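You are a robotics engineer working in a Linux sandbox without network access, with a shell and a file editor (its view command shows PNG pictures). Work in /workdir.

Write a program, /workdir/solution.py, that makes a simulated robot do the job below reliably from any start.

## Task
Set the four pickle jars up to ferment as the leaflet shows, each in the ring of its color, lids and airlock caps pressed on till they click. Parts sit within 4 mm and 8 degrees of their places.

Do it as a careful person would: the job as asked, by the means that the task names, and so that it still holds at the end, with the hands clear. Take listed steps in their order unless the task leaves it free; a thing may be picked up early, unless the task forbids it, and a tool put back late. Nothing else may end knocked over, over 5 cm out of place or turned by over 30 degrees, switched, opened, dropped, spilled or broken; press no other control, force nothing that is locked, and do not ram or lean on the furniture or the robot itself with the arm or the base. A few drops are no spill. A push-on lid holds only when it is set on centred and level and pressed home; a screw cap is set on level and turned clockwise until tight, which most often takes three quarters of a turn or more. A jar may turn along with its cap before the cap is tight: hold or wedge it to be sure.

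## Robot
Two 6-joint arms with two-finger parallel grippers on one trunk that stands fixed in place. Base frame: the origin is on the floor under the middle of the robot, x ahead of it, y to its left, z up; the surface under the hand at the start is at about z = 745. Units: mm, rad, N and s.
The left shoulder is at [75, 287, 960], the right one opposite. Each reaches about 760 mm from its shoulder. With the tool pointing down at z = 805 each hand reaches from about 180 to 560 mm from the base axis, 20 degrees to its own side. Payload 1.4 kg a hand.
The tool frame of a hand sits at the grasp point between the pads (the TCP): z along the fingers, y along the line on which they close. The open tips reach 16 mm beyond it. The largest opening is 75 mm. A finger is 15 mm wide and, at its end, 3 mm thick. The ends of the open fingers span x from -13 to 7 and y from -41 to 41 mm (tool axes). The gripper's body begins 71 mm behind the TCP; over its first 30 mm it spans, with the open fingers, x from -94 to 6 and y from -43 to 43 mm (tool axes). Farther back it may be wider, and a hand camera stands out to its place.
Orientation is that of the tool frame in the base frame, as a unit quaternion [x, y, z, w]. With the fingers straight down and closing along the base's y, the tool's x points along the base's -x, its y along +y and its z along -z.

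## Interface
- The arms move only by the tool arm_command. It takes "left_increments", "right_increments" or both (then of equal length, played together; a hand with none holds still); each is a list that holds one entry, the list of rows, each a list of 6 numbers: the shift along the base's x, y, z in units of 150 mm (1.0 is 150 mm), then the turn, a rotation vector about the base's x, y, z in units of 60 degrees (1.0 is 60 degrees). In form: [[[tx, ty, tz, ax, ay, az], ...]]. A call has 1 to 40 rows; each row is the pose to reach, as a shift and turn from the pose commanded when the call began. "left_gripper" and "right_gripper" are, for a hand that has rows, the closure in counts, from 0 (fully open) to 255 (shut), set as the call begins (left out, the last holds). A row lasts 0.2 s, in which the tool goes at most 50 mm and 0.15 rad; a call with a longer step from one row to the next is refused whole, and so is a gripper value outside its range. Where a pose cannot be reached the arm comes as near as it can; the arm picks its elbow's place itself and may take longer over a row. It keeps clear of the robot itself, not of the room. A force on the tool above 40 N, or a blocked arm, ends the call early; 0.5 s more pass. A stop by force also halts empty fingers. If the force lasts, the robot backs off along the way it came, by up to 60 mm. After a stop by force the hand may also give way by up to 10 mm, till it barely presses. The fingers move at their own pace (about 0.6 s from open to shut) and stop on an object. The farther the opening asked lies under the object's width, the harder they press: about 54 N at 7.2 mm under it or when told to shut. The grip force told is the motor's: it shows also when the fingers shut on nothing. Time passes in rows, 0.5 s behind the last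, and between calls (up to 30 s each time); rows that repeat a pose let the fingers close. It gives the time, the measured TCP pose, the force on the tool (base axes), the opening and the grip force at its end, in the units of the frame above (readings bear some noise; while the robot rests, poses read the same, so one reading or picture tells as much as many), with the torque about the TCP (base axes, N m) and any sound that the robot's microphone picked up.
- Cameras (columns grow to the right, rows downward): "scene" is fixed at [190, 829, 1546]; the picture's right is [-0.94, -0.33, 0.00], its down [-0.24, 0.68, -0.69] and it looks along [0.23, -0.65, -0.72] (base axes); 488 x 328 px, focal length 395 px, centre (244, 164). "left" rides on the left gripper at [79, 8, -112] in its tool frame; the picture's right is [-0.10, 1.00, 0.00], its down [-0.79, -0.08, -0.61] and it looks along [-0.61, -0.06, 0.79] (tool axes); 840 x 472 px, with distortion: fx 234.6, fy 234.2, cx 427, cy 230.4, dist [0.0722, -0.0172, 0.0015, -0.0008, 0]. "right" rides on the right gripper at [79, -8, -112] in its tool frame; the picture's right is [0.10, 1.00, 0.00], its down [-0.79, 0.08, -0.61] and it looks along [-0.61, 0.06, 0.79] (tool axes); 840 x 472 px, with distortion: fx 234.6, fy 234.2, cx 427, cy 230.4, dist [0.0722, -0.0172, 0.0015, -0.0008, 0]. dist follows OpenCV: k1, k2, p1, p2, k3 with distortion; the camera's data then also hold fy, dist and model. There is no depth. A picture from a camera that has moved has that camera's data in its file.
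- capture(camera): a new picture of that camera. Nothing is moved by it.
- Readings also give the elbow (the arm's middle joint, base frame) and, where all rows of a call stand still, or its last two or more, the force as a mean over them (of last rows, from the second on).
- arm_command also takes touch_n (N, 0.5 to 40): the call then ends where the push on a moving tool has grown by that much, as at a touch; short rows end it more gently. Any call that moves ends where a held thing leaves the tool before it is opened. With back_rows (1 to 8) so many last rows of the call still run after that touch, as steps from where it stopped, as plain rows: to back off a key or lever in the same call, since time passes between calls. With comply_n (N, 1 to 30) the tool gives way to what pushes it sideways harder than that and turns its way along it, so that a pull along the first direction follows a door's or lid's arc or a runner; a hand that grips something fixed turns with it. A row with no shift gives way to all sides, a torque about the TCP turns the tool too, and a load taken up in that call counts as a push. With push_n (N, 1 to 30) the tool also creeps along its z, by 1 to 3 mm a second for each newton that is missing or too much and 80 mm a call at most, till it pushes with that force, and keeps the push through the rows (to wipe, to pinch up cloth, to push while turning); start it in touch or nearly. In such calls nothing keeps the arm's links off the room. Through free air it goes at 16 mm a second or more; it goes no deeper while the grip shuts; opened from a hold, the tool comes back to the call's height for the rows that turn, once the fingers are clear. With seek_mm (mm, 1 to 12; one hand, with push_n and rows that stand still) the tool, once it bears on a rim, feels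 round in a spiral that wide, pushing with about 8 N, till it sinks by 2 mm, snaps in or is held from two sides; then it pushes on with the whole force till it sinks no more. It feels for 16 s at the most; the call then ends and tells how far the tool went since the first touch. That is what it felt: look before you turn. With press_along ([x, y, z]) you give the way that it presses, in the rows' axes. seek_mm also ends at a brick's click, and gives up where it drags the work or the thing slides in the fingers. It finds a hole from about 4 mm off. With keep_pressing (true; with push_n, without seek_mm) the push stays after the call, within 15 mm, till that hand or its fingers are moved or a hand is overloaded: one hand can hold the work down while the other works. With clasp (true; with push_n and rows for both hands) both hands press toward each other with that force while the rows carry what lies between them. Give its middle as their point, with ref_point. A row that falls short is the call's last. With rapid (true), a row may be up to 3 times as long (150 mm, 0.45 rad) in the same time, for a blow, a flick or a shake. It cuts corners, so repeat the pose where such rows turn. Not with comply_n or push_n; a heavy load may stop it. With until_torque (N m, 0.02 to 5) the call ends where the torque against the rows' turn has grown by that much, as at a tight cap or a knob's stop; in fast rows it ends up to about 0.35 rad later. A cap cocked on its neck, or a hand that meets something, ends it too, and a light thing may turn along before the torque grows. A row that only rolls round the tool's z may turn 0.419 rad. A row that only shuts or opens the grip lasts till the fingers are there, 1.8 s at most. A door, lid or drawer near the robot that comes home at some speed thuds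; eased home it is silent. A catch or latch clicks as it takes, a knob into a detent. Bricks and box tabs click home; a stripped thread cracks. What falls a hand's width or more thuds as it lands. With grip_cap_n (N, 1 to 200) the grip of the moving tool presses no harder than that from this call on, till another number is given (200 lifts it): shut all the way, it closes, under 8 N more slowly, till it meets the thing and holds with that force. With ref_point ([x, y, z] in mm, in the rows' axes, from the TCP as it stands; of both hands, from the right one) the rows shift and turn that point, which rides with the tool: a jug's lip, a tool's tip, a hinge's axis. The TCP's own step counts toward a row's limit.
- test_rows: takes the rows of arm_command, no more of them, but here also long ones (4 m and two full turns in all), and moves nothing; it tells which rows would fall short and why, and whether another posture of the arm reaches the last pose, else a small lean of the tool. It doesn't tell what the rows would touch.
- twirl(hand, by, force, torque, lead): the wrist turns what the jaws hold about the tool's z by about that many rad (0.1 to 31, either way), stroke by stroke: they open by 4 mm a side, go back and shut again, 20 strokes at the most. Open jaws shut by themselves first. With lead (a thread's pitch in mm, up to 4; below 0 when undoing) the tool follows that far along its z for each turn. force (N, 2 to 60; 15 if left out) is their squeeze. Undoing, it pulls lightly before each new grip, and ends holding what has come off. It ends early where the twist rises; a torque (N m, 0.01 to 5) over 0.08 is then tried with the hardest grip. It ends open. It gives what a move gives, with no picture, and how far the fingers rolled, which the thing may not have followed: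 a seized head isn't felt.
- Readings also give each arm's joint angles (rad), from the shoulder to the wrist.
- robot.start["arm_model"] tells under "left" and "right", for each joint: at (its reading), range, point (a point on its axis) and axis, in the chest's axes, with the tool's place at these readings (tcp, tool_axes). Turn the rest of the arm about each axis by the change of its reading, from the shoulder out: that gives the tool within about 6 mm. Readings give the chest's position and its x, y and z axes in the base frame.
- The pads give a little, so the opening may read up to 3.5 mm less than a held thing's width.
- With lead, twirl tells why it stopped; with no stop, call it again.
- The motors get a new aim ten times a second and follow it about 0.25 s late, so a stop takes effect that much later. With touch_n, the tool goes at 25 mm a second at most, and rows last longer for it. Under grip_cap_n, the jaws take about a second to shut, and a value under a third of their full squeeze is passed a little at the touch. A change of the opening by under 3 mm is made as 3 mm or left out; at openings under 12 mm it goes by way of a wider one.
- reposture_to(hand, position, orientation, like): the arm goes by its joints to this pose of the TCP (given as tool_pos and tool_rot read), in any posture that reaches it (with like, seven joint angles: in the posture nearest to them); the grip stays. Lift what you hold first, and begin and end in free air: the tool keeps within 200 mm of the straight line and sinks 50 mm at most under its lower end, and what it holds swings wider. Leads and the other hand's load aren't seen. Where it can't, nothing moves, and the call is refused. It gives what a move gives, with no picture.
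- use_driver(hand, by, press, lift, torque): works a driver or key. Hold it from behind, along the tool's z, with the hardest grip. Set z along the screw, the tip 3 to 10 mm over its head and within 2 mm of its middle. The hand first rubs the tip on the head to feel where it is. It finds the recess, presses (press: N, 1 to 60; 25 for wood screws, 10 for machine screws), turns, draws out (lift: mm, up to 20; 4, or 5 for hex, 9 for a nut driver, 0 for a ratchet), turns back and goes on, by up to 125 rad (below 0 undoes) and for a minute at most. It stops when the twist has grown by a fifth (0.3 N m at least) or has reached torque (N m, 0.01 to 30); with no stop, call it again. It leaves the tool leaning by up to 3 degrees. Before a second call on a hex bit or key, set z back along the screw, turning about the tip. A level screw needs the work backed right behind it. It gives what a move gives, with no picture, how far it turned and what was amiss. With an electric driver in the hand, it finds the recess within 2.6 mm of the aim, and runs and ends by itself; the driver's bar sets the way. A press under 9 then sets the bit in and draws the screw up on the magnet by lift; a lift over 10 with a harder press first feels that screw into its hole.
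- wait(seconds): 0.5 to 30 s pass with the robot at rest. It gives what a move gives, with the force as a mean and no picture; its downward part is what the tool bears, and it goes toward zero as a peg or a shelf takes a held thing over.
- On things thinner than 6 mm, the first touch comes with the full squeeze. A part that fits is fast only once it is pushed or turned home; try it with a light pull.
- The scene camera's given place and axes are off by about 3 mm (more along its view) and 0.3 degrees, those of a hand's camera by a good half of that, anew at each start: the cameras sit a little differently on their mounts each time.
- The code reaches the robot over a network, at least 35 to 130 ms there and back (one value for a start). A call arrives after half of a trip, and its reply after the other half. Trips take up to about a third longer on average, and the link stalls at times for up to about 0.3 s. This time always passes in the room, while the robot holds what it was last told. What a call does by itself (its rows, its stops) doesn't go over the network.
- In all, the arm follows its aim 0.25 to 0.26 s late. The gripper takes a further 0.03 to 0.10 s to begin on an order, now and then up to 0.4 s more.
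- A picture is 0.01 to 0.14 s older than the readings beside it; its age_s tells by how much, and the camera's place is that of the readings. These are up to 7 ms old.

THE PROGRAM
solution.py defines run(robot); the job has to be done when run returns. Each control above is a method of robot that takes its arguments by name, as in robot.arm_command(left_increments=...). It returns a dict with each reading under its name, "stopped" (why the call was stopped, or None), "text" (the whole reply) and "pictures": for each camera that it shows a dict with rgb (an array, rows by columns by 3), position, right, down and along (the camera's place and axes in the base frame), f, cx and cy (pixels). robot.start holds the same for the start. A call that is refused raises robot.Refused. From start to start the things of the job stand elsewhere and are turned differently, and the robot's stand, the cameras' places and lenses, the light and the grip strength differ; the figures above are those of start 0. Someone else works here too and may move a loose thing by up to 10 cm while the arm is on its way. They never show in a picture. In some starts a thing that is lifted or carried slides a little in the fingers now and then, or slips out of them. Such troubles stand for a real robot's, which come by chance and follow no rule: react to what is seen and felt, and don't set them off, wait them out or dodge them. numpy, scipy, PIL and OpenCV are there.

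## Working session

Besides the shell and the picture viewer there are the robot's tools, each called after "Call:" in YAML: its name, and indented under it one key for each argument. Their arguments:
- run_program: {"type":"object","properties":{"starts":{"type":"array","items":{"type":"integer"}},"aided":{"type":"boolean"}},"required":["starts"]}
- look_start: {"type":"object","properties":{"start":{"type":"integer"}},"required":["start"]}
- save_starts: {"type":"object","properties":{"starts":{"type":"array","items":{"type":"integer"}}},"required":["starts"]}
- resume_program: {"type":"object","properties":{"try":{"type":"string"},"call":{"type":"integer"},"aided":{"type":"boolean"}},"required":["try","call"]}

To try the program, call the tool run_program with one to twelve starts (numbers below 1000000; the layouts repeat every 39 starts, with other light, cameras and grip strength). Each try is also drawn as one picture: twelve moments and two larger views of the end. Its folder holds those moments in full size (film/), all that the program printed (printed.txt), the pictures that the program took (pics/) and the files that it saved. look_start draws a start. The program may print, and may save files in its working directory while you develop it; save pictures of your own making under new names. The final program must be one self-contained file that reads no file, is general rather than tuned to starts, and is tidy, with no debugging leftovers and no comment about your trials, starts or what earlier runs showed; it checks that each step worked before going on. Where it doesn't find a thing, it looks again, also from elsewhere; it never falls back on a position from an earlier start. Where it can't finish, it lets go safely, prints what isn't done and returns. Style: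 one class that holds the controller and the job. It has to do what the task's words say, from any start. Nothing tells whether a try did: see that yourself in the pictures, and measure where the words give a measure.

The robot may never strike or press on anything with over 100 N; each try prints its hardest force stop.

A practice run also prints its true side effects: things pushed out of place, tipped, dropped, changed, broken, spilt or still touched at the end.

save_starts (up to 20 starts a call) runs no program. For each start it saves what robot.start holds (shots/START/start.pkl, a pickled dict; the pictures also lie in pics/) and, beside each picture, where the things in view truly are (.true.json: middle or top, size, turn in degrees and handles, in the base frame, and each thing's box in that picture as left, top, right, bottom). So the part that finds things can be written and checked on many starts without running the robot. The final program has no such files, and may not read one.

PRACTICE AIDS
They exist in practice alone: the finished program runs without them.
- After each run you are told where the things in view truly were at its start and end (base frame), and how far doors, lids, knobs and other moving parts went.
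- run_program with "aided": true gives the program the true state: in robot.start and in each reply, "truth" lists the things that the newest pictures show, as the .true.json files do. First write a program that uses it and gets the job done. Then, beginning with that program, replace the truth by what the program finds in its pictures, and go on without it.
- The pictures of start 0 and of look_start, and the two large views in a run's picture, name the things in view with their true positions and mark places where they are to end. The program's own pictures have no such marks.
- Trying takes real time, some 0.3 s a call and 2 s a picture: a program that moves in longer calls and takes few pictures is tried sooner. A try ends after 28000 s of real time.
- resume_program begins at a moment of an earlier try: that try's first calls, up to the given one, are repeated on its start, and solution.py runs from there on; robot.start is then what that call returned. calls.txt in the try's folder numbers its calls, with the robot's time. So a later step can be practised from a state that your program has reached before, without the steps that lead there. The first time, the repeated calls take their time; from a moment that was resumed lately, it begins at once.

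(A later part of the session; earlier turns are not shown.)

```bash
cd /workdir && cat src/30_shapes* src/40_fit*
```

```text
# ------------------------------------------------------------------------------------ shapes
# A block is an upright prism with rounded corners and perhaps a bore: its middle x and y, half
# sides, corner radius, bore radius, low and high. Blocks take up room. Convex solids, given by
# 14 planes (outward normal and offset), hide what lies behind them. Circles (x, y, radius,
# height) and walls (blocks) show as edges in a picture. All are in the thing's own frame.


def drum(radius, low, high, bore=-1e4, at=(0, 0)):
    return (*at, 0, 0, radius, bore, low, high)


def box(x, y, z):
    return (np.mean(x), np.mean(y), np.ptp(x) / 2, np.ptp(y) / 2, 0, -1e4, min(z), max(z))


def drum_solids(drums):
    around = np.arange(12) * np.pi / 6
    normals = np.c_[np.cos(around), np.sin(around)]
    planes = np.zeros((len(drums), 14, 4))
    planes[:, :12, :2] = normals
    planes[:, :12, 3] = -drums[:, :2] @ normals.T - 0.966 * drums[:, 4:5]
    planes[:, 12:, 2] = [-1, 1]
    planes[:, 12:, 3] = drums[:, 6:] * [1, -1]
    return planes


def shape(blocks, opaque=(), circles=(), walls=(), top=None):
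    """The figures of a kind of thing; extent and span are its reach from its foot and its middle."""
    blocks = np.array(blocks, float)
    reach, height = norm(np.abs(blocks[:, :2]) + blocks[:, 2:4]) + blocks[:, 4], blocks[:, 7].max()
    corners = np.array([(-1, -1, 1), (1, -1, 1), (1, 1, 1), (-1, 1, 1)]) * top if top else np.zeros((0, 3))
    return Record(blocks=blocks, solids=drum_solids(np.reshape(opaque, (-1, 8))), walls=np.reshape(walls, (-1, 8)),
                  circles=[(0, 0, *circle)[-4:] for circle in circles], corners=corners, height=height,
                  radius=blocks[:, 4].max(), extent=np.hypot(reach.max(), np.abs(blocks[:, 6:]).max()),
                  span=np.hypot(reach.max(), height / 2))


RING_PLACES = {"green": (-50, 50), "orange": (50, 50), "purple": (-50, -50), "yellow": (50, -50)}
RINGS = [drum(38.8, 15, 35, 32, at) for at in RING_PLACES.values()]
SOCKETS = [drum(13.6, 10, 30, at=(x, -95)) for x in (-105, -35, 35, 105)]
PLANK = box((-140, 140), (-135, 135), (0, 10))
SHAPES = {
    "caddy": shape(RINGS + [box((-100, 100), (-100, 100), (0, 15))], RINGS,
                   [(*at, 38.8, height) for at in RING_PLACES.values() for height in (15.2, 35)], RINGS),
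    "board": shape([PLANK], top=(140, 135, 10)),
    "rack": shape(SOCKETS + [PLANK], SOCKETS, [(*socket[:2], *circle) for socket in SOCKETS
                                               for circle in ((13.6, 10.5), (13.6, 30), (5, 30))], SOCKETS, (140, 135, 10)),
    "jar": shape([drum(30, 0, 66), drum(30, 66, 85, 27), drum(26, 85, 98, 24)], [drum(27.4, 0, 65.5)],
                 [(30, 2), (27.5, 65.5), (25.5, 98)], [drum(29.5, 3, 78), drum(25.7, 88, 97)]),
    "weight": shape([drum(22, 0, 8), drum(7.5, 8, 26)], [drum(21.7, 0.4, 7.7), drum(7.3, 8, 23.3)],
                    [(21.7, 0.4), (21.8, 7.7), (7.6, 23.3)], [drum(21.8, 0, 8), drum(7.3, 9, 23)]),
    "lid": shape([drum(30, 0, 13), drum(12.7, 13, 26)], [drum(29.6, 0, 13), drum(12.4, 13, 26)],
                 [(29.6, 0), (30, 13), (12.4, 13.3), (12.6, 26)], [drum(30, 0, 13), drum(12.6, 13, 26)]),
    "airlock": shape([drum(4.5, 0, 18), drum(15, 18, 60)], [],
                     [(14.7, 60), (13.6, 18.6), (8.9, 49.3)],
                     [drum(14.8, 20, 59), drum(4.7, 0, 15), drum(9, 26, 48)]),
    "cap": shape([drum(18, 0, 12)], [drum(17.5, 0.6, 11.4)],
                 [(17.7, 0.6), (17.5, 11.4), (15.3, 0.3)], [drum(17.6, 0, 11.7)]),
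}
PARTS = ("jar", "weight", "lid", "airlock", "cap")


def thing_at(kind, p, r=np.eye(3), **more):
    """A thing of a kind, with its foot at p and its axis along the z of rotation r."""
    return Record(kind=kind, shape=SHAPES[kind], p=np.array(p, float), r=r, seated=kind not in PARTS,
                  doubts=0, **more)


def obstacle(blocks, p=np.zeros(3), r=np.eye(3)):
    return Record(kind="obstacle", shape=shape(blocks), p=p, r=r)


def distance(points, thing, limit=70.0):
    """The signed distance of points from a thing, up to the limit."""
    blocks, result = thing.shape.blocks, np.full(len(points), limit)
    reach = blocks[:, 2:4] + blocks[:, 4:5]
    low = np.r_[(blocks[:, :2] - reach).min(0), blocks[:, 6].min()] - limit
    high = np.r_[(blocks[:, :2] + reach).max(0), blocks[:, 7].max()] + limit
    x, y, z = thing.r.T @ points.T - (thing.r.T @ thing.p)[:, None]
    near = np.flatnonzero((z < high[2]) & (x > low[0]) & (x < high[0]) & (y > low[1]) & (y < high[1]) & (z > low[2]))
    x, y, z = x[near], y[near], z[near]
    for at_x, at_y, half_x, half_y, radius, bore, bottom, top in blocks:
        out = corner(np.abs(x - at_x) - half_x, np.abs(y - at_y) - half_y)
        gap = corner(np.maximum(out - radius, bore - out), np.maximum(bottom - z, z - top))
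        result[near] = np.minimum(result[near], gap)
    return result


def corner(a, b):
    """The signed distance from the corner of two square faces, given the distances from each."""
    return np.sqrt(np.maximum(a, 0)**2 + np.maximum(b, 0)**2) + np.minimum(np.maximum(a, b), 0)


def rim_points(kind):
    """Points round the edges and walls of a part, in its own frame."""
    a = np.arange(10) * np.pi / 5
    return np.vstack([np.c_[radius * np.cos(a), radius * np.sin(a), np.full(10, height)]
                      for *_, radius, _, low, high in SHAPES[kind].blocks
                      for height in np.linspace(low, high, 2 + int((high - low) / 25))])


def placed(solids, p, r):
    normals = solids[..., :3] @ r.T
    return np.concatenate([normals, solids[..., 3:] - normals @ p[:, None]], -1)


def blocked(origin, points, solids):
    """Which points are hidden from the origin by any of the solids."""
    rays, planes = np.float32(points - origin), solids.transpose(1, 0, 2)
    start = np.float32(planes[..., :3] @ origin + planes[..., 3])
    rise = np.float32(planes[..., :3]) @ rays.T
    cross = -start[..., None] / np.where(np.abs(rise) < 1e-9, 1e-9, rise)
    enter = np.where(rise <= -1e-9, cross, 0).max(0)
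    leave = np.where(rise > -1e-9, cross, 1).min(0)
    return (enter < np.minimum(leave, 1)).any(0)


# The hand is made of lofts: stacks of rectangles (z, x from, x to, y from, y to) in the tool frame.

FINGER = np.array([(16, -4, 4, 0, 2.5), (0, -13, 5, 0, 5.5), (-20, -31, 6, 0, 12), (-38, -56, 6, 0, 18),
                   (-52, -90, 6, 0, 24), (-71, -90, 6, 0, 27)])
CAMERA = np.array([79.0, 0.0, -112.0])


def hand_lofts(hand, opening):
    """The camera, its stalk, the gripper's neck and body, and the two fingers."""
    y, finger = 8 * SIDE[hand], FINGER + [0, 0, 0, opening / 2, opening / 2]
    return [np.array(loft, float) for loft in (
        [(-109, 74, 97, y - 10, y + 10), (-132, 74, 97, y - 10, y + 10)],
        [(-120, -16, 74, y - 6, y + 6), (-132, -16, 74, y - 6, y + 6)],
        [(-90, -98, -16, -30, 30), (-190, -74, -16, -30, 30)],
        [(-59, -94, 6, -43, 43), (-90, -94, 6, -46, 46)],
        finger, finger[:, [0, 1, 2, 4, 3]] * [1, 1, 1, -1, -1])]


def loft_solids(lofts, grow):
    near, far = np.vstack([loft[:-1] for loft in lofts]), np.vstack([loft[1:] for loft in lofts])
    slope, sign = (far - near)[:, 1:] / (far - near)[:, :1], np.array([-1, 1, -1, 1])
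    planes = np.zeros((len(near), 6, 4))
    planes[:, range(6), [0, 0, 1, 1, 2, 2]] = [*sign, 1, -1]
    planes[:, :4, 2] = -sign * slope
    planes[:, :, 3] = np.c_[-sign * (near[:, 1:] - slope * near[:, :1]), -near[:, 0], far[:, 0]] - grow
    return planes[:, np.arange(14) % 6]


@functools.cache
def hand_points(hand, opening):
    """Points on the hand's skin, closest together at the fingertips."""
    points = []
    for loft in hand_lofts(hand, opening):
        levels = [z for z in (16, 11, 6, 0, -6, -13, -20, -29, -38, -120, -155) if loft[-1, 0] < z < loft[0, 0]]
        for z in {*levels, *loft[:, 0]}:
            x0, x1, y0, y1 = (np.interp(-z, -loft[:, 0], column) for column in loft.T[1:])
            step = min(9 + (16 - z) / 4, 26)
            xs, ys = (np.linspace(a, b, 1 + int(np.ceil((b - a) / step))) for a, b in ((x0, x1), (y0, y1)))
            points += [(x, y, z) for x in xs for y in ys if x in (x0, x1) or y in (y0, y1)]
    return np.array(points)


def links(hand, q):
    """The arm's links as rods: their ends and radii."""
    shoulder, elbow, knuckle, wrist, _, r = chain(hand, q)
    across = unit(np.cross(elbow - shoulder, knuckle - elbow))
    motor = wrist + 80 * unit(np.cross(wrist - knuckle, across))
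    return [(shoulder, elbow, 45), (elbow, knuckle, 42), (knuckle, wrist, 40), (wrist, motor, 36)]


def arm_points(arm, q, opening, load):
    """Points of the arm, hand and load (tool frame) at each set of angles, and each one's radius."""
    p, r = true_pose(arm.hand, arm.error, q)
    skin = np.vstack([hand_points(arm.hand, round(opening)), load])
    points, radii = [p[:, None] + skin @ r.transpose(0, 2, 1)], [np.clip(-skin[:, 2] / 25 - 0.5, 0, 4)]
    shares = [0.8, 1], np.arange(1, 8) / 7, [0.5, 1], [0.5, 1]
    for (start, end, radius), share in zip(links(arm.hand, q), shares):
        points.append(start[:, None] + (end - start)[:, None] * np.array(share)[:, None])
        radii.append(np.full(len(share), radius))
    return np.concatenate(points, 1), np.concatenate(radii)


def hand_blocks(hand, opening):
    return [box((min(a[1], b[1]), max(a[2], b[2])), (min(a[3], b[3]), max(a[4], b[4])), (a[0], b[0]))
            for loft in hand_lofts(hand, opening) for a, b in zip(loft, loft[1:])]


def arm_obstacles(arm, q, opening):
    """The hand and the links of an arm at these motor angles."""
    return [obstacle(hand_blocks(arm.hand, opening), *true_pose(arm.hand, arm.error, q))] + [
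        obstacle([drum(radius, -radius, norm(end - start) + radius)], start, align(UP, end - start))
        for start, end, radius in links(arm.hand, q)]


# --------------------------------------------------------------------------- contour fitting
# A thing is a record with its kind, its foot p and its rotation r, whose z is its axis. A twist
# is a shift and a turn about the thing's middle.

SMALL = ("weight", "cap")
VIEW_SLACK = np.array([0.6] * 3 + [0.003] * 3)


def middle(thing):
    return thing.p + thing.r[:, 2] * thing.shape.height / 2


def twisted(thing, twist):
    centre, r = middle(thing), rot(twist[3:])
    return Record(**{**vars(thing), "p": centre + twist[:3] + r @ (thing.p - centre), "r": r @ thing.r})


def move_to(thing, pose):
    thing.p, thing.r = pose.p, pose.r


def outline(thing, eye):
    """Points on a thing's edges as seen from the eye, each with the step to its neighbour."""
    figure, eye = thing.shape, thing.r.T @ (eye - thing.p)
    points, steps = [], []
    for x, y, radius, height in figure.circles:
        count = int(12 + 1.2 * radius)
        a = np.arange(count) * 2 * np.pi / count
        points.append(np.c_[x + radius * np.cos(a), y + radius * np.sin(a), np.full(count, height)])
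        steps.append(np.c_[-np.sin(a), np.cos(a), 0 * a] * 2 * np.pi * radius / count)
    for x, y, _, _, radius, _, low, high in figure.walls:
        count = max(2, int((high - low) / 3))
        half = np.arccos(min(1, radius / np.hypot(eye[0] - x, eye[1] - y)))
        for a in np.arctan2(eye[1] - y, eye[0] - x) + np.array([-half, half]):
            heights = low + (high - low) * (np.arange(count) + 0.5) / count
            points.append(np.c_[np.tile([x + radius * np.cos(a), y + radius * np.sin(a)], (count, 1)), heights])
            steps.append(np.tile(UP * (high - low) / count, (count, 1)))
    for start, end in zip(figure.corners, np.roll(figure.corners, 1, 0)):
        points.append(np.linspace(start, end, 42)[1:-1])
        steps.append(np.tile((end - start) / 41, (40, 1)))
    points, steps = np.vstack(points), np.vstack(steps)
    shown = ~blocked(eye, points, figure.solids + [0, 0, 0, 0.2])
    return points[shown] @ thing.r.T + thing.p, steps[shown] @ thing.r.T


def edge_marks(thing, view, reach, solids):
    """The picture's edges within reach (mm) across the thing's outline, or None if out of view.

    For each outline point: how its place across the edge (px) changes with a twist, the offsets
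    and strengths of the edges near it, and its weight.
    """
    points, steps = outline(thing, view.position)
    pixels, depth = project(view, points)
    keep = (depth > 40) & ((pixels > 3) & (pixels < view.size - 4)).all(1)
    if keep.sum() >= 8:
        keep[keep] = ~blocked(view.position, points[keep], solids)
    if keep.sum() < 8:
        return None
    points, steps, pixels = points[keep], steps[keep], pixels[keep]
    slope = (project(view, points[:, None] + 0.1 * np.eye(3))[0] - pixels[:, None]) / 0.1
    along = apply(slope.transpose(0, 2, 1), steps)
    tangent = unit(along)
    normal = tangent[:, ::-1] * [1, -1]
    shift = apply(slope, normal)
    width = int(min(4 + reach * np.median(norm(shift)), 40))
    offsets = np.arange(-width - 1, width + 1.1, 0.5, dtype=np.float32)
    profile = np.float32(0)
    for side in (-1.3, 0, 1.3):
        grid = ((pixels + side * tangent)[:, None] + offsets[:, None] * normal[:, None]).astype(np.float32)
        profile = profile + cv2.remap(view.smooth, grid, None, cv2.INTER_LINEAR, borderMode=cv2.BORDER_REPLICATE)
    step = np.sqrt((profile[:, 3:] - profile[:, :-3])**2 @ np.ones(3, np.float32)) / 4.5
    left, mid, right = step[:, :-2], step[:, 1:-1], step[:, 2:]
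    peak = np.where((mid > left) & (mid >= right), mid, 0)
    where = offsets[2:-3] + 0.25 + 0.25 * (left - right) / np.minimum(left - 2 * mid + right, -1e-6)
    own, weight = np.ones_like(peak), np.minimum(norm(along) / 3, 1)
    spin = np.cross(points - middle(thing), shift)
    if thing.kind in SMALL:
        # Its edges have its tint on one side, those of a rare direction count more, and its apparent
        # size is too rough to tell its distance.
        tint = np.pad(tints(thing.tint)[colour_code(profile / 3)], ((0, 0), (2, 1)), "edge")
        own = np.minimum(0.2 + 1.3 * np.maximum(tint[:, :-8], tint[:, 8:]), 1)
        rare = ((normal @ normal.T)**8 @ weight + 2)**-0.5
        weight = weight * rare * weight.sum() / (weight @ rare)
        sight = unit(middle(thing) - view.position)
        shift = shift - np.outer(shift @ sight, sight)
    order = np.argsort(-peak * own, 1)[:, :int(2 + width / 2)]
    peak, where, own = (np.take_along_axis(each, order, 1) for each in (peak, where, own))
    level = 5 + 0.15 * peak[:, :1]
    return Record(slope=np.hstack([shift, spin]), where=where * (peak > 0), weight=weight, width=width,
                  strength=own * peak**2 / (peak**2 + level**2), pixels=pixels, view=view)


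def edge_support(marks, offsets, blur):
    """How well offsets (px, one row for each outline point) are backed by edges: 0 to 1."""
    best = 0
    for where, strength in zip(marks.where.T[..., None], marks.strength.T[..., None]):
        best = np.maximum(best, strength * np.exp((offsets - where)**2 * (-0.5 / blur**2)))
    return best


def search_twist(marks, spread, random):
    """The twist that puts most of the outline on edges, by a narrowing random search."""
    width = max(m.width for m in marks) + 4
    grid = np.arange(-width, width + 0.1, 0.5, dtype=np.float32)
    slope = np.float32(np.vstack([m.slope for m in marks]) @ spread)
    weight = np.float32(np.concatenate([m.weight for m in marks]))
    rows = np.arange(len(slope), dtype=np.int32)[:, None] * len(grid)
    size = spread.shape[1]
    best, cloud = np.zeros((1, size)), random.normal(size=(1200, size))
    for blur, keep, shrink in ((1.8, 30, 0.35), (1.3, 12, 0.15), (0.9, 6, 0.06), (0.9, 1, 0)):
        table = np.vstack([edge_support(m, grid[None], blur) for m in marks])
        cloud = np.vstack([best, cloud], dtype=np.float32)
        cell = np.clip(slope @ (2 * cloud.T) + (2 * width + 0.5), 0, len(grid) - 1).astype(np.int32)
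        score = weight @ table.take(rows + cell) / weight.sum() - 0.004 * np.sum(cloud**2, 1)
        best = cloud[np.argsort(-score)[:keep]]
        cloud = np.repeat(best, 480 // keep, 0) + shrink * random.normal(size=(480 // keep * keep, size))
    return spread @ best[0]


def camera_design(marks, thing):
    """How the outline's offsets change with a shift and a turn of the camera."""
    shift, spin = marks.slope[:, :3], marks.slope[:, 3:]
    return -np.hstack([shift, spin + np.cross(middle(thing) - marks.view.position, shift)])


def cover(thing, view, others):
    """The solids of the hands, and of those other things that may hide this one in a view."""
    sight, solids = middle(thing) - view.position, [view.hands]
    for other in others:
        offset = middle(other) - view.position
        aside = offset - sight * np.clip(offset @ sight / (sight @ sight), 0, 1)
        if other is not thing and norm(aside) < other.shape.span + thing.shape.span:
            solids.append(placed(other.shape.solids, other.p, other.r))
    return np.concatenate(solids)


def all_marks(thing, views, reach, others):
    """The edges near a thing's outline in each view that shows it past the hands and other things."""
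    marks = [edge_marks(thing, view, reach, cover(thing, view, others)) for view in views]
    return [m for m in marks if m is not None]


def support(marks):
    """The share of an outline that lies on edges, and how much outline there is."""
    total = sum(m.weight.sum() for m in marks)
    return sum(m.weight @ edge_support(m, np.zeros((1, 1)), 0.9)[:, 0] for m in marks) / (total + 1), total


def spread_of(thing, shift, lift, tilt):
    """Twists for a unit normal: shifts sideways and up (mm), and a part's tilts or a base's turn (rad)."""
    turns = thing.r[:, :2] if thing.kind in PARTS else thing.r[:, 2:]
    return linalg.block_diag(np.diag([shift, shift, lift]), tilt * turns)


def search(thing, views, spread, others):
    """The thing moved, within about twice the spread, to where its outline fits best."""
    reach = 2.5 * (np.abs(spread[:3]).max() + np.abs(spread[3:]).max() * thing.shape.height / 2)
    marks = all_marks(thing, views, reach, others)
    return twisted(thing, search_twist(marks, spread, np.random.default_rng(0))) if marks else thing


def register(view, thing, others):
    """Shifts a view's camera to where a thing's outline fits best."""
    for marks in all_marks(thing, [view], 5, others):
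        marks.slope = camera_design(marks, thing)
        shift = search_twist([marks], 1.5 * np.eye(6, 3), np.random.default_rng(0))[:3]
        view.position, view.hands = view.position + shift, placed(view.hands, shift, np.eye(3))


def adjust(things, spreads, views, others, priors=None, calibration=None):
    """Robust least squares on the poses of things and the slack of the views, in place.

    Each thing is drawn to its prior pose within its spread. With a calibration, the arms' error
    models are corrected as well. Returns each thing's support.
    """
    shared = len(calibration.doubt) if calibration else 0
    slacks = [np.c_[error_slope(view, calibration.errors[view.hand]) @ calibration.doubt, np.diag(VIEW_SPREAD)]
              if calibration else np.diag(VIEW_SLACK) for view in views]
    own = [np.r_[:shared, shared + 6 * k:shared + 6 * k + 6] for k in range(len(views))]
    first = np.cumsum([shared + 6 * len(views)] + [spread.shape[1] for spread in spreads])
    prior, groups = np.zeros(first[-1]), []
    for thing, spread, at, old in zip(things, spreads, first, priors or things):
        back = np.r_[middle(old) - middle(thing), rotvec(align(thing.r[:, 2], old.r[:, 2]))]
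        prior[at:at + spread.shape[1]] = np.linalg.lstsq(spread, back)[0]
        for marks in all_marks(thing, views, 2, others + things):
            k = next(k for k, view in enumerate(views) if view is marks.view)
            groups.append((marks, np.r_[own[k], at:at + spread.shape[1]],
                           np.hstack([camera_design(marks, thing) @ slacks[k], marks.slope @ spread])))
    state = np.zeros(len(prior))
    for blur in (1.5, 1.2, 1.0, 0.8, 0.7, 0.7):
        h, g = np.eye(len(state)), prior.copy()
        for marks, index, design in groups:
            near = np.exp(-0.5 * (((design @ state[index])[:, None] - marks.where) / blur)**2) * marks.strength
            total = near.sum(1)
            weight = marks.weight * total / (total + 0.25) / (0.6 + blur)**2
            h[np.ix_(index, index)] += design.T @ (design * weight[:, None])
            g[index] += design.T @ (weight * (near * marks.where).sum(1) / (total + 1e-9))
        state = np.linalg.solve(h, g)
    for view, slack, index in zip(views, slacks, own):
        change = slack @ state[index]
        view.position, view.rotation = view.position + change[:3], rot(change[3:]) @ view.rotation
    for thing, spread, at in zip(things, spreads, first):
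        move_to(thing, twisted(thing, spread @ state[at:at + spread.shape[1]]))
    if calibration:
        for error, change in zip(calibration.errors.values(), np.split(calibration.doubt @ state[:shared], 2)):
            error += change
    return [support(all_marks(thing, views, 1, others + things)) for thing in things]
```

```bash
cd /workdir && cat src/50_find*
```

```text
# ------------------------------------------------------------------------------ finding things
# Each pixel is shared out among tints by how near it is to their sample colours.

PALETTE = {
    "table": [(215, 158, 118), (111, 71, 40), (207, 148, 99), (145, 100, 64)],
    "board": [(83, 67, 42), (263, 241, 178), (249, 226, 163), (191, 171, 117)],
    "caddy": [(136, 102, 90), (102, 59, 37), (103, 68, 53)],
    "mint": [(100, 129, 108), (121, 128, 97), (147, 177, 158)],
    "white": [(269, 266, 265), (104, 90, 65), (204, 178, 169)],
    "black": [(108, 104, 101), (65, 56, 47)],
    "grey": [(107, 94, 73), (176, 169, 166), (134, 124, 111)],
    "red": [(237, 144, 121), (204, 58, 42), (185, 76, 57), (157, 28, 17)],
    "green": [(119, 160, 95), (149, 157, 107), (18, 29, 6), (87, 79, 45)],
    "orange": [(145, 84, 45), (262, 205, 117), (123, 42, 8), (264, 172, 72)],
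    "purple": [(89, 61, 54), (97, 49, 59), (47, 12, 37), (174, 127, 152), (155, 92, 167)],
    "yellow": [(106, 73, 9), (267, 254, 109), (124, 96, 45), (209, 197, 117)],
}
# For each kind of part: its tints, the heights above ground at which it shows, and rings (radius, height) inside it.
LOOKS = {
    "jar": ("", (28, 50, 62), [(25, 6), (25, 25), (25, 45), (25, 64), (12, 64)]),
    "weight": ("mint", (5, 14), [(20, 1.5), (20, 7), (6, 14), (6, 23)]),
    "lid": ("white black", (8, 18), [(28, 3), (28, 12), (20, 12), (11, 24)]),
    "airlock": ("grey white", (14, 26, 42), [(2, 3), (2, 11), (12, 21), (12, 33), (12, 46), (12, 57)]),
    "cap": ("red", (5, 12), [(16, 1.5), (16, 11), (8, 6)]),
}
WOOD = np.array([1.39, 1.0, 0.655])
CELL = 4.0
GRID = np.stack(np.meshgrid(np.arange(150, 900, CELL), np.arange(-760, 760, CELL), indexing="ij"), -1)


@functools.cache
def tint_table():
    """The share of each tint for every colour of 6 bits a channel."""
    def feature(rgb):
        return np.float32(np.log(np.add(rgb, 12.0)) @ [[12, 0, 4 / 3], [-12, 10, 4 / 3], [0, -10, 4 / 3]])

    colours = feature(np.indices((64, 64, 64)).reshape(3, -1).T * 4 + 1.5)
    near = np.array([functools.reduce(np.logaddexp, (-np.sum((colours - sample)**2, 1) for sample in feature(samples)))
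                     for samples in PALETTE.values()]).T
    near = np.exp(near - near.max(1, keepdims=True))
    return near / near.sum(1, keepdims=True)


@functools.cache
def tints(names):
    """For every colour, the joint share of the named tints."""
    return tint_table()[:, [list(PALETTE).index(name) for name in names.split()]].sum(1)


def colour_code(rgb):
    """The place of colours in the tint table."""
    return np.int32(rgb) // 4 @ np.int32([4096, 64, 1])


def smoothed(rgb, balance):
    return cv2.transform(cv2.GaussianBlur(rgb, (0, 0), 0.6), np.diag(balance))


def sample(view, points):
    """The colours at which points appear in a view, and whether they are in it and clear of the hands."""
    pixels, depth = project(view, points)
    inside = np.clip(pixels, 0, view.size - 1)
    u, v = np.moveaxis(np.rint(inside).astype(int), -1, 0)
    return view.smooth[v, u], (depth > 40) & (inside == pixels).all(-1) & (view.free[v, u] > 0)


def white_balance(views):
    """The gains that give the table its own colour in these views of one camera."""
    balance, points = np.ones(3), np.insert(patch((300, 750), (-550, 550))[::23], 2, TABLE, 1)
    colours = np.vstack([colours[shown] for colours, shown in (sample(view, points) for view in views)])
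    for _ in range(3):
        wood = colours[tints("table")[colour_code(np.minimum(colours * balance, 255))] > 0.5] + 1.0
        balance = WOOD / np.median(wood / wood[:, 1:2], 0)
    return balance


def mask_hands(view):
    """Gives a view the solids of both hands, and a mask of the pixels in which neither shows."""
    view.hands = np.concatenate([
        placed(loft_solids(hand_lofts(arm.hand, opening)[2 * (arm.hand == view.hand):], 1.5),
               *true_pose(arm.hand, arm.error, q)) for arm, q, opening in view.arms])
    width, height = view.size
    pixels = np.mgrid[4:height:8, 4:width:8][::-1].reshape(2, -1).T
    rays = np.c_[unproject(view, pixels), np.ones(len(pixels))] @ view.rotation.T
    hidden = blocked(view.position, view.position + 900 * rays, view.hands).reshape(height // 8, -1)
    view.free = np.uint8(cv2.resize(np.float32(hidden), (width, height)) < 0.02)


def colour_votes(views, points, table):
    """What a colour table says of points, as a mean over the views in which the nearer count more."""
    total, seen = 0, 0.1
    for view in views:
        colours, shown = sample(view, points)
        weight = np.float32(shown * 300.0**2 / np.maximum(np.sum((points - view.position)**2, -1), 200**2))
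        total, seen = total + table[colour_code(colours)].T * weight.T, seen + weight.T
    return (total / seen).T


def tint_maps(views, heights):
    """For each tint, its share in each cell of the grid at these heights."""
    shares = colour_votes(views, np.dstack([GRID, np.broadcast_to(heights, GRID.shape[:2])]), tint_table())
    return dict(zip(PALETTE, np.moveaxis(shares, -1, 0)))


def patch(x, y):
    """Points that fill a rectangle."""
    return np.mgrid[x[0] + 1:x[1]:2, y[0] + 1:y[1]:2].reshape(2, -1).T


def best_place(kind, layers, yaws):
    """A thing on the table, placed so that each layer's points gather the most from its map."""
    best, reach = None, int(max(norm(points).max() for points, _ in layers) / CELL) + 2
    for yaw in np.radians(yaws):
        score = 0
        for points, values in layers:
            kernel = np.zeros((2 * reach + 1,) * 2, np.float32)
            np.add.at(kernel, tuple(np.rint(points @ turn(2, yaw)[:2, :2].T / CELL + reach).astype(int).T), 1)
            score = score + cv2.filter2D(values, -1, kernel / len(points), borderType=cv2.BORDER_CONSTANT)
        if not best or score.max() > best.score:
            best = thing_at(kind, [*GRID.reshape(-1, 2)[score.argmax()], TABLE], turn(2, yaw), score=score.max())
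    return best


def settle(thing, views, others, spreads):
    """Fits a thing's outline by searches of narrowing spread."""
    for spread in spreads:
        move_to(thing, search(thing, views, spread_of(thing, *spread), others))
    return thing


def evidence(thing, views, others):
    """How much more of a thing's outline lies on edges than chance would have it."""
    share, total = support(all_marks(thing, views, 1, others))
    return (share - 0.4) * total


def find_caddy(views):
    shares, around = tint_maps(views, TABLE + 35), SPINS[:, :2, 0] * 35.5
    caddy = best_place("caddy", [(around + at, shares[colour]) for colour, at in RING_PLACES.items()], range(0, 360, 4))
    return settle(caddy, views, [], [(3, 3, 0.02), (1.5, 1.5, 0.01)]) if caddy.score > 1 else None


def find_boards(views, top):
    """The plain board and the one with the sockets."""
    shares, boards = tint_maps(views, BOARD), []
    light = np.where(top, shares["board"] - shares["table"] - shares["caddy"], -0.5)
    inside, around = patch((-140, 140), (-135, 135)), patch((-156, 156), (-151, 151))
    for _ in range(2):
        board = best_place("board", [(inside, 3 * light), (around, -2 * light)], range(0, 180, 3))
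        light[(np.abs((GRID - board.p[:2]) @ board.r[:2, :2]) < 140).all(-1)] = -1
        ways = [settle(thing_at(kind, board.p, board.r @ turn(2, k * np.pi / 2)), views, [],
                       [(3, 2, 0.02), (1.5, 1, 0.01)]) for kind, count in (("board", 2), ("rack", 4))
                for k in range(count)]
        boards.append(max(ways, key=lambda way: evidence(way, views, [])))
    return boards


def find_table(wood):
    """The cells of the table top, from the share of its tint in each."""
    pieces = ndimage.label(ndimage.binary_opening(ndimage.gaussian_filter(wood, 1.5) > 0.5, iterations=2))[0]
    cells = np.argwhere((pieces > 0) & (np.bincount(pieces.ravel()) > 1500)[pieces])[:, ::-1].astype(np.int32)
    corners = np.int32(cv2.boxPoints(cv2.minAreaRect(cells)))
    return cv2.fillConvexPoly(np.zeros(wood.shape, np.uint8), corners, 1) > 0


def find_leaflet(wood, bare):
    """The leaflet that leans back from the bare table, and the cells that it covers."""
    paper = (1 - 2 * wood) * bare * (GRID[..., 0] > 500)
    edge = best_place("board", [(patch((0, 60), (-208, 208)), paper), (patch((-30, 0), (-230, 230)), -paper)],
                      range(-45, 46, 3))
    local = (GRID - edge.p[:2]) @ edge.r[:2, :2]
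    return (obstacle([box((-8, 200), (-225, 225), (-100, 320))], edge.p, edge.r @ turn(1, 0.54)),
            (local[..., 0] > -20) & (np.abs(local[..., 1]) < 235 + 0.15 * local[..., 0]))


def ground_heights(grounds):
    """For each cell of the grid, the height of what a part would come to rest on."""
    heights = np.full(GRID.shape[:2], TABLE)
    for ground in grounds:
        for top in np.unique(ground.shape.blocks[:, 7]) + ground.p[2]:
            points = np.c_[GRID.reshape(-1, 2), np.full(heights.size, top - 3)]
            np.maximum(heights, top, where=distance(points, ground, 1.0).reshape(heights.shape) < -1.5, out=heights)
    return heights


def cell_of(points):
    index = np.clip(np.rint((points[..., :2] - GRID[0, 0]) / CELL), 0, np.subtract(GRID.shape[:2], 1))
    return tuple(np.moveaxis(index.astype(int), -1, 0))


def core_points(kind):
    return np.vstack([np.c_[radius * SPINS[k % 2 * 2::4, :2, 0], np.full(9, height)]
                      for k, (radius, height) in enumerate(LOOKS[kind][2])])


def colour_match(views, points, tint, others):
    """How much of a tint the views show at sets of points, not counting those inside other things."""
    share, flat = colour_votes(views, points, tints(tint)), points.reshape(-1, 3)
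    for other in others:
        if other.kind in PARTS and norm(middle(other) - flat[0]) < 130:
            share = share * (distance(flat, other, 5.0) > 2).reshape(share.shape)
    return share.mean(-1)


def resting_poses(kind, tint, views, near, heights, others):
    """The likeliest ways for a part to rest near a place, by its colour: parts, the best first."""
    figure, core, rim = SHAPES[kind], core_points(kind), rim_points(kind)
    tilts = {"jar": (18, 65, 90), "airlock": (65, 90)}.get(kind, (14, 26, 145))
    r = np.array([np.eye(3), turn(1, np.pi)] + [spin @ turn(1, np.radians(tilt)) for tilt in tilts
                                                for spin in SPINS[::2 if 60 < tilt < 100 else 4]])
    centres, shifts = np.tile(near, (len(r), 1)), np.indices((3, 3)).reshape(2, -1).T - 1
    for step, keep in ((figure.span / 4, 24), (figure.span / 8, 14), (figure.span / 18, 14)):
        feet = centres[:, None] + step * shifts - apply(r, core.mean(0))[:, None, :2]
        feet = np.dstack([feet, np.zeros(feet.shape[:2])])
        edges = feet[:, :, None] + (rim @ r.transpose(0, 2, 1))[:, None]
        feet[..., 2] = (heights[cell_of(edges)] - edges[..., 2]).max(-1)
        score = colour_match(views, feet[:, :, None] + (core @ r.transpose(0, 2, 1))[:, None], tint, others)
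        order = np.argsort(-score.max(1) - (r[:, 2, 2] > 0.999))[:keep]
        r, feet, score = r[order], feet[order, score.argmax(1)[order]], score.max(1)[order]
        centres = (feet + apply(r, core.mean(0)))[:, :2]
    return [thing_at(kind, feet[k], r[k], tint=tint, match=score[k]) for k in np.argsort(-score)]


def rate(part, views, others):
    """Notes how well a part's colour and outline are borne out; upside down is the less likely."""
    points = core_points(part.kind) @ part.r.T + part.p
    part.match = colour_match(views, points, part.tint, [other for other in others if other is not part])
    part.support = support(all_marks(part, views, 1, others))[0]
    part.score = part.match * (part.support - 0.3) * (0.8 if part.r[2, 2] < -0.3 else 1)
    return part


def nearest_views(views, point, count):
    return sorted(views, key=lambda view: norm(view.position - point) + 1000 * ~sample(view, point)[1])[:count]


def fit_part(kind, tint, views, near, heights, others):
    """The part near a place, in the pose that its colour and its outline bear out best, or None."""
    def fit(pose):
        return rate(settle(pose, views, others, [(2.5, 2, 0.1), (1.2, 1.2, 0.04)]), views, others)

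    views = nearest_views(views, np.r_[near, heights[cell_of(near)] + 20], 9)
    poses, tried = resting_poses(kind, tint, views, near, heights, others), []
    if poses[0].match < 0.22:
        return None
    for pose in sorted(poses, key=lambda pose: pose.r[2, 2] < 0.999):
        if pose.match > 0.8 * poses[0].match and len(tried) < 5 and all(
                angle_between(pose.r[:, 2], other.r[:, 2]) > 0.2 for other in tried):
            tried.append(fit(pose))
            if pose.support > 0.62 and pose.match > poses[0].match - 0.02 and pose.r[2, 2] > 0.99:
                break
    best = max(tried, key=lambda pose: pose.score)
    if 0.37 < best.support < 0.62:
        if best.r[2, 2] < 0.8:
            step, swap = 0.15 * best.shape.height, 2 * core_points(kind)[:, 2].mean() - best.shape.height
            twists = [np.r_[(slide + flip * swap) * best.r[:, 2], flip * np.pi * best.r[:, 0]]
                      for slide in (-step, 0, step) for flip in (0, 1)]
        else:
            twists = [np.r_[0, 0, 0, 0.2 * spin[:, 0]] for spin in SPINS[::9]]
        best = max([best] + [fit(twisted(best, twist)) for twist in twists], key=lambda pose: pose.score)
    return best if best.match > 0.22 and best.support > 0.43 else None


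def find_parts(wanted, views, area, heights, known):
    """Up to the wanted number of parts of each kind and tint, in the area and apart from known things."""
    terrain, found = ndimage.grey_closing(ndimage.grey_opening(heights, 7), 7), []
    for kind, tint, count in wanted:
        blur, fits = SHAPES[kind].radius / CELL / 2, []
        shares = [colour_votes(views, np.dstack([GRID, terrain + height]), tints(tint)) for height in LOOKS[kind][1]]
        strength = area * np.max([ndimage.gaussian_filter(share, blur) - 0.7 * ndimage.gaussian_filter(share, 5 * blur)
                                  for share in shares], 0)
        for thing in known + found:
            if thing.kind in PARTS:
                strength[footprint(thing)] = 0
            elif thing.kind == "caddy" and kind == "jar":
                strength[norm(GRID - (thing.p + thing.r[:, :2] @ RING_PLACES[tint])[:2]) < 70] *= 0.4
        for _ in range(count + 4):
            near, peak, others = GRID.reshape(-1, 2)[strength.argmax()], strength.max(), known + found + fits
            if peak < (0.15 if len(fits) < count else 0.9 * min(part.strength for part in fits)):
                break
            part = fit_part(kind, tint, views, near, heights, others)
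            if part and all(norm(middle(part) - middle(other)) > 22 for other in others if other.kind in PARTS):
                part.strength = peak
                strength[footprint(part)] = 0
                fits.append(part)
            strength[norm(GRID - near) < 1.3 * SHAPES[kind].radius] = 0
        fits = sorted(fits, key=lambda part: -part.score)[:count]
        for k, part in enumerate(fits):
            others = known + found + fits[:k] + fits[k + 1:]
            if part.r[2, 2] < 0.8 and any(norm(middle(part) - middle(other)) < 80 for other in fits[k + 1:] + fits[:k]):
                again = fit_part(kind, tint, views, middle(part)[:2], heights, others)
                fits[k] = again if again and again.score > part.score else part
        found += fits
    return found


def footprint(part):
    """The cells of the grid that a part takes up, with a margin."""
    points = np.c_[GRID.reshape(-1, 2), np.full(GRID[..., 0].size, middle(part)[2])]
    return distance(points, part, 9.0).reshape(GRID.shape[:2]) < 8


def faintest(part):
    """The least share of its outline on edges at which a part counts as seen."""
    return 0.28 if part.kind in SMALL else 0.42


def is_gone(part, view, others):
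    """Whether a view shows the place of a part, but neither its colour nor its outline."""
    points = core_points(part.kind) @ part.r.T + part.p
    colours, shown = sample(view, points)
    shown &= ~blocked(view.position, points, cover(part, view, others))
    return (shown.mean() > 0.7 and tints(part.tint)[colour_code(colours[shown])].mean() < 0.1
            and support(all_marks(part, [view], 1, others))[0] < faintest(part))


def refit(thing, views, others, spread):
    """Fits a thing near where it was; it is looked for farther off if that leaves it poorly borne out."""
    def fit(*spreads):
        pose = settle(Record(**vars(thing)), views, rest, spreads)
        return support(all_marks(pose, views, 1, rest))[0], pose

    rest = [other for other in others if other is not thing]
    share, pose = fit(spread)
    if share < 0.6:
        wider, farther = fit(2.5 * np.array(spread), 0.6 * np.array(spread))
        if wider > share + 0.06:
            share, pose = wider, farther
    move_to(thing, pose)
    return share


def apart(a, b):
    """The distance between the middles of two poses of a part, and the angle between their axes."""
    return np.array([norm(middle(a) - middle(b)), angle_between(a.r[:, 2], b.r[:, 2])])


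def in_place(part, goal):
    """Whether a part, as it is seen, sits at a goal."""
    off = middle(part) - middle(goal)
    return norm(off[:2]) < 3.5 and abs(off[2]) < 4.5 and apart(part, goal)[1] < 0.12


def anchor(things, views, heights, calibration):
    """Corrects the calibration with the things' outlines and with what stands flat on the ground."""
    for _ in range(2):
        priors, spreads = [], []
        for thing in things:
            ground = heights[cell_of(thing.p)] if thing.kind in PARTS else TABLE
            flat = thing.kind not in PARTS or (thing.r[2, 2] > 0.997 and abs(thing.p[2] - ground) < 2.5)
            priors.append(thing_at(thing.kind, [*thing.p[:2], ground]) if flat else thing)
            spreads.append(spread_of(thing, 8, 0.4 if flat else 5, 0.01 if flat and thing.kind in PARTS else 0.05))
        adjust(things, spreads, views, [], priors, calibration)
```

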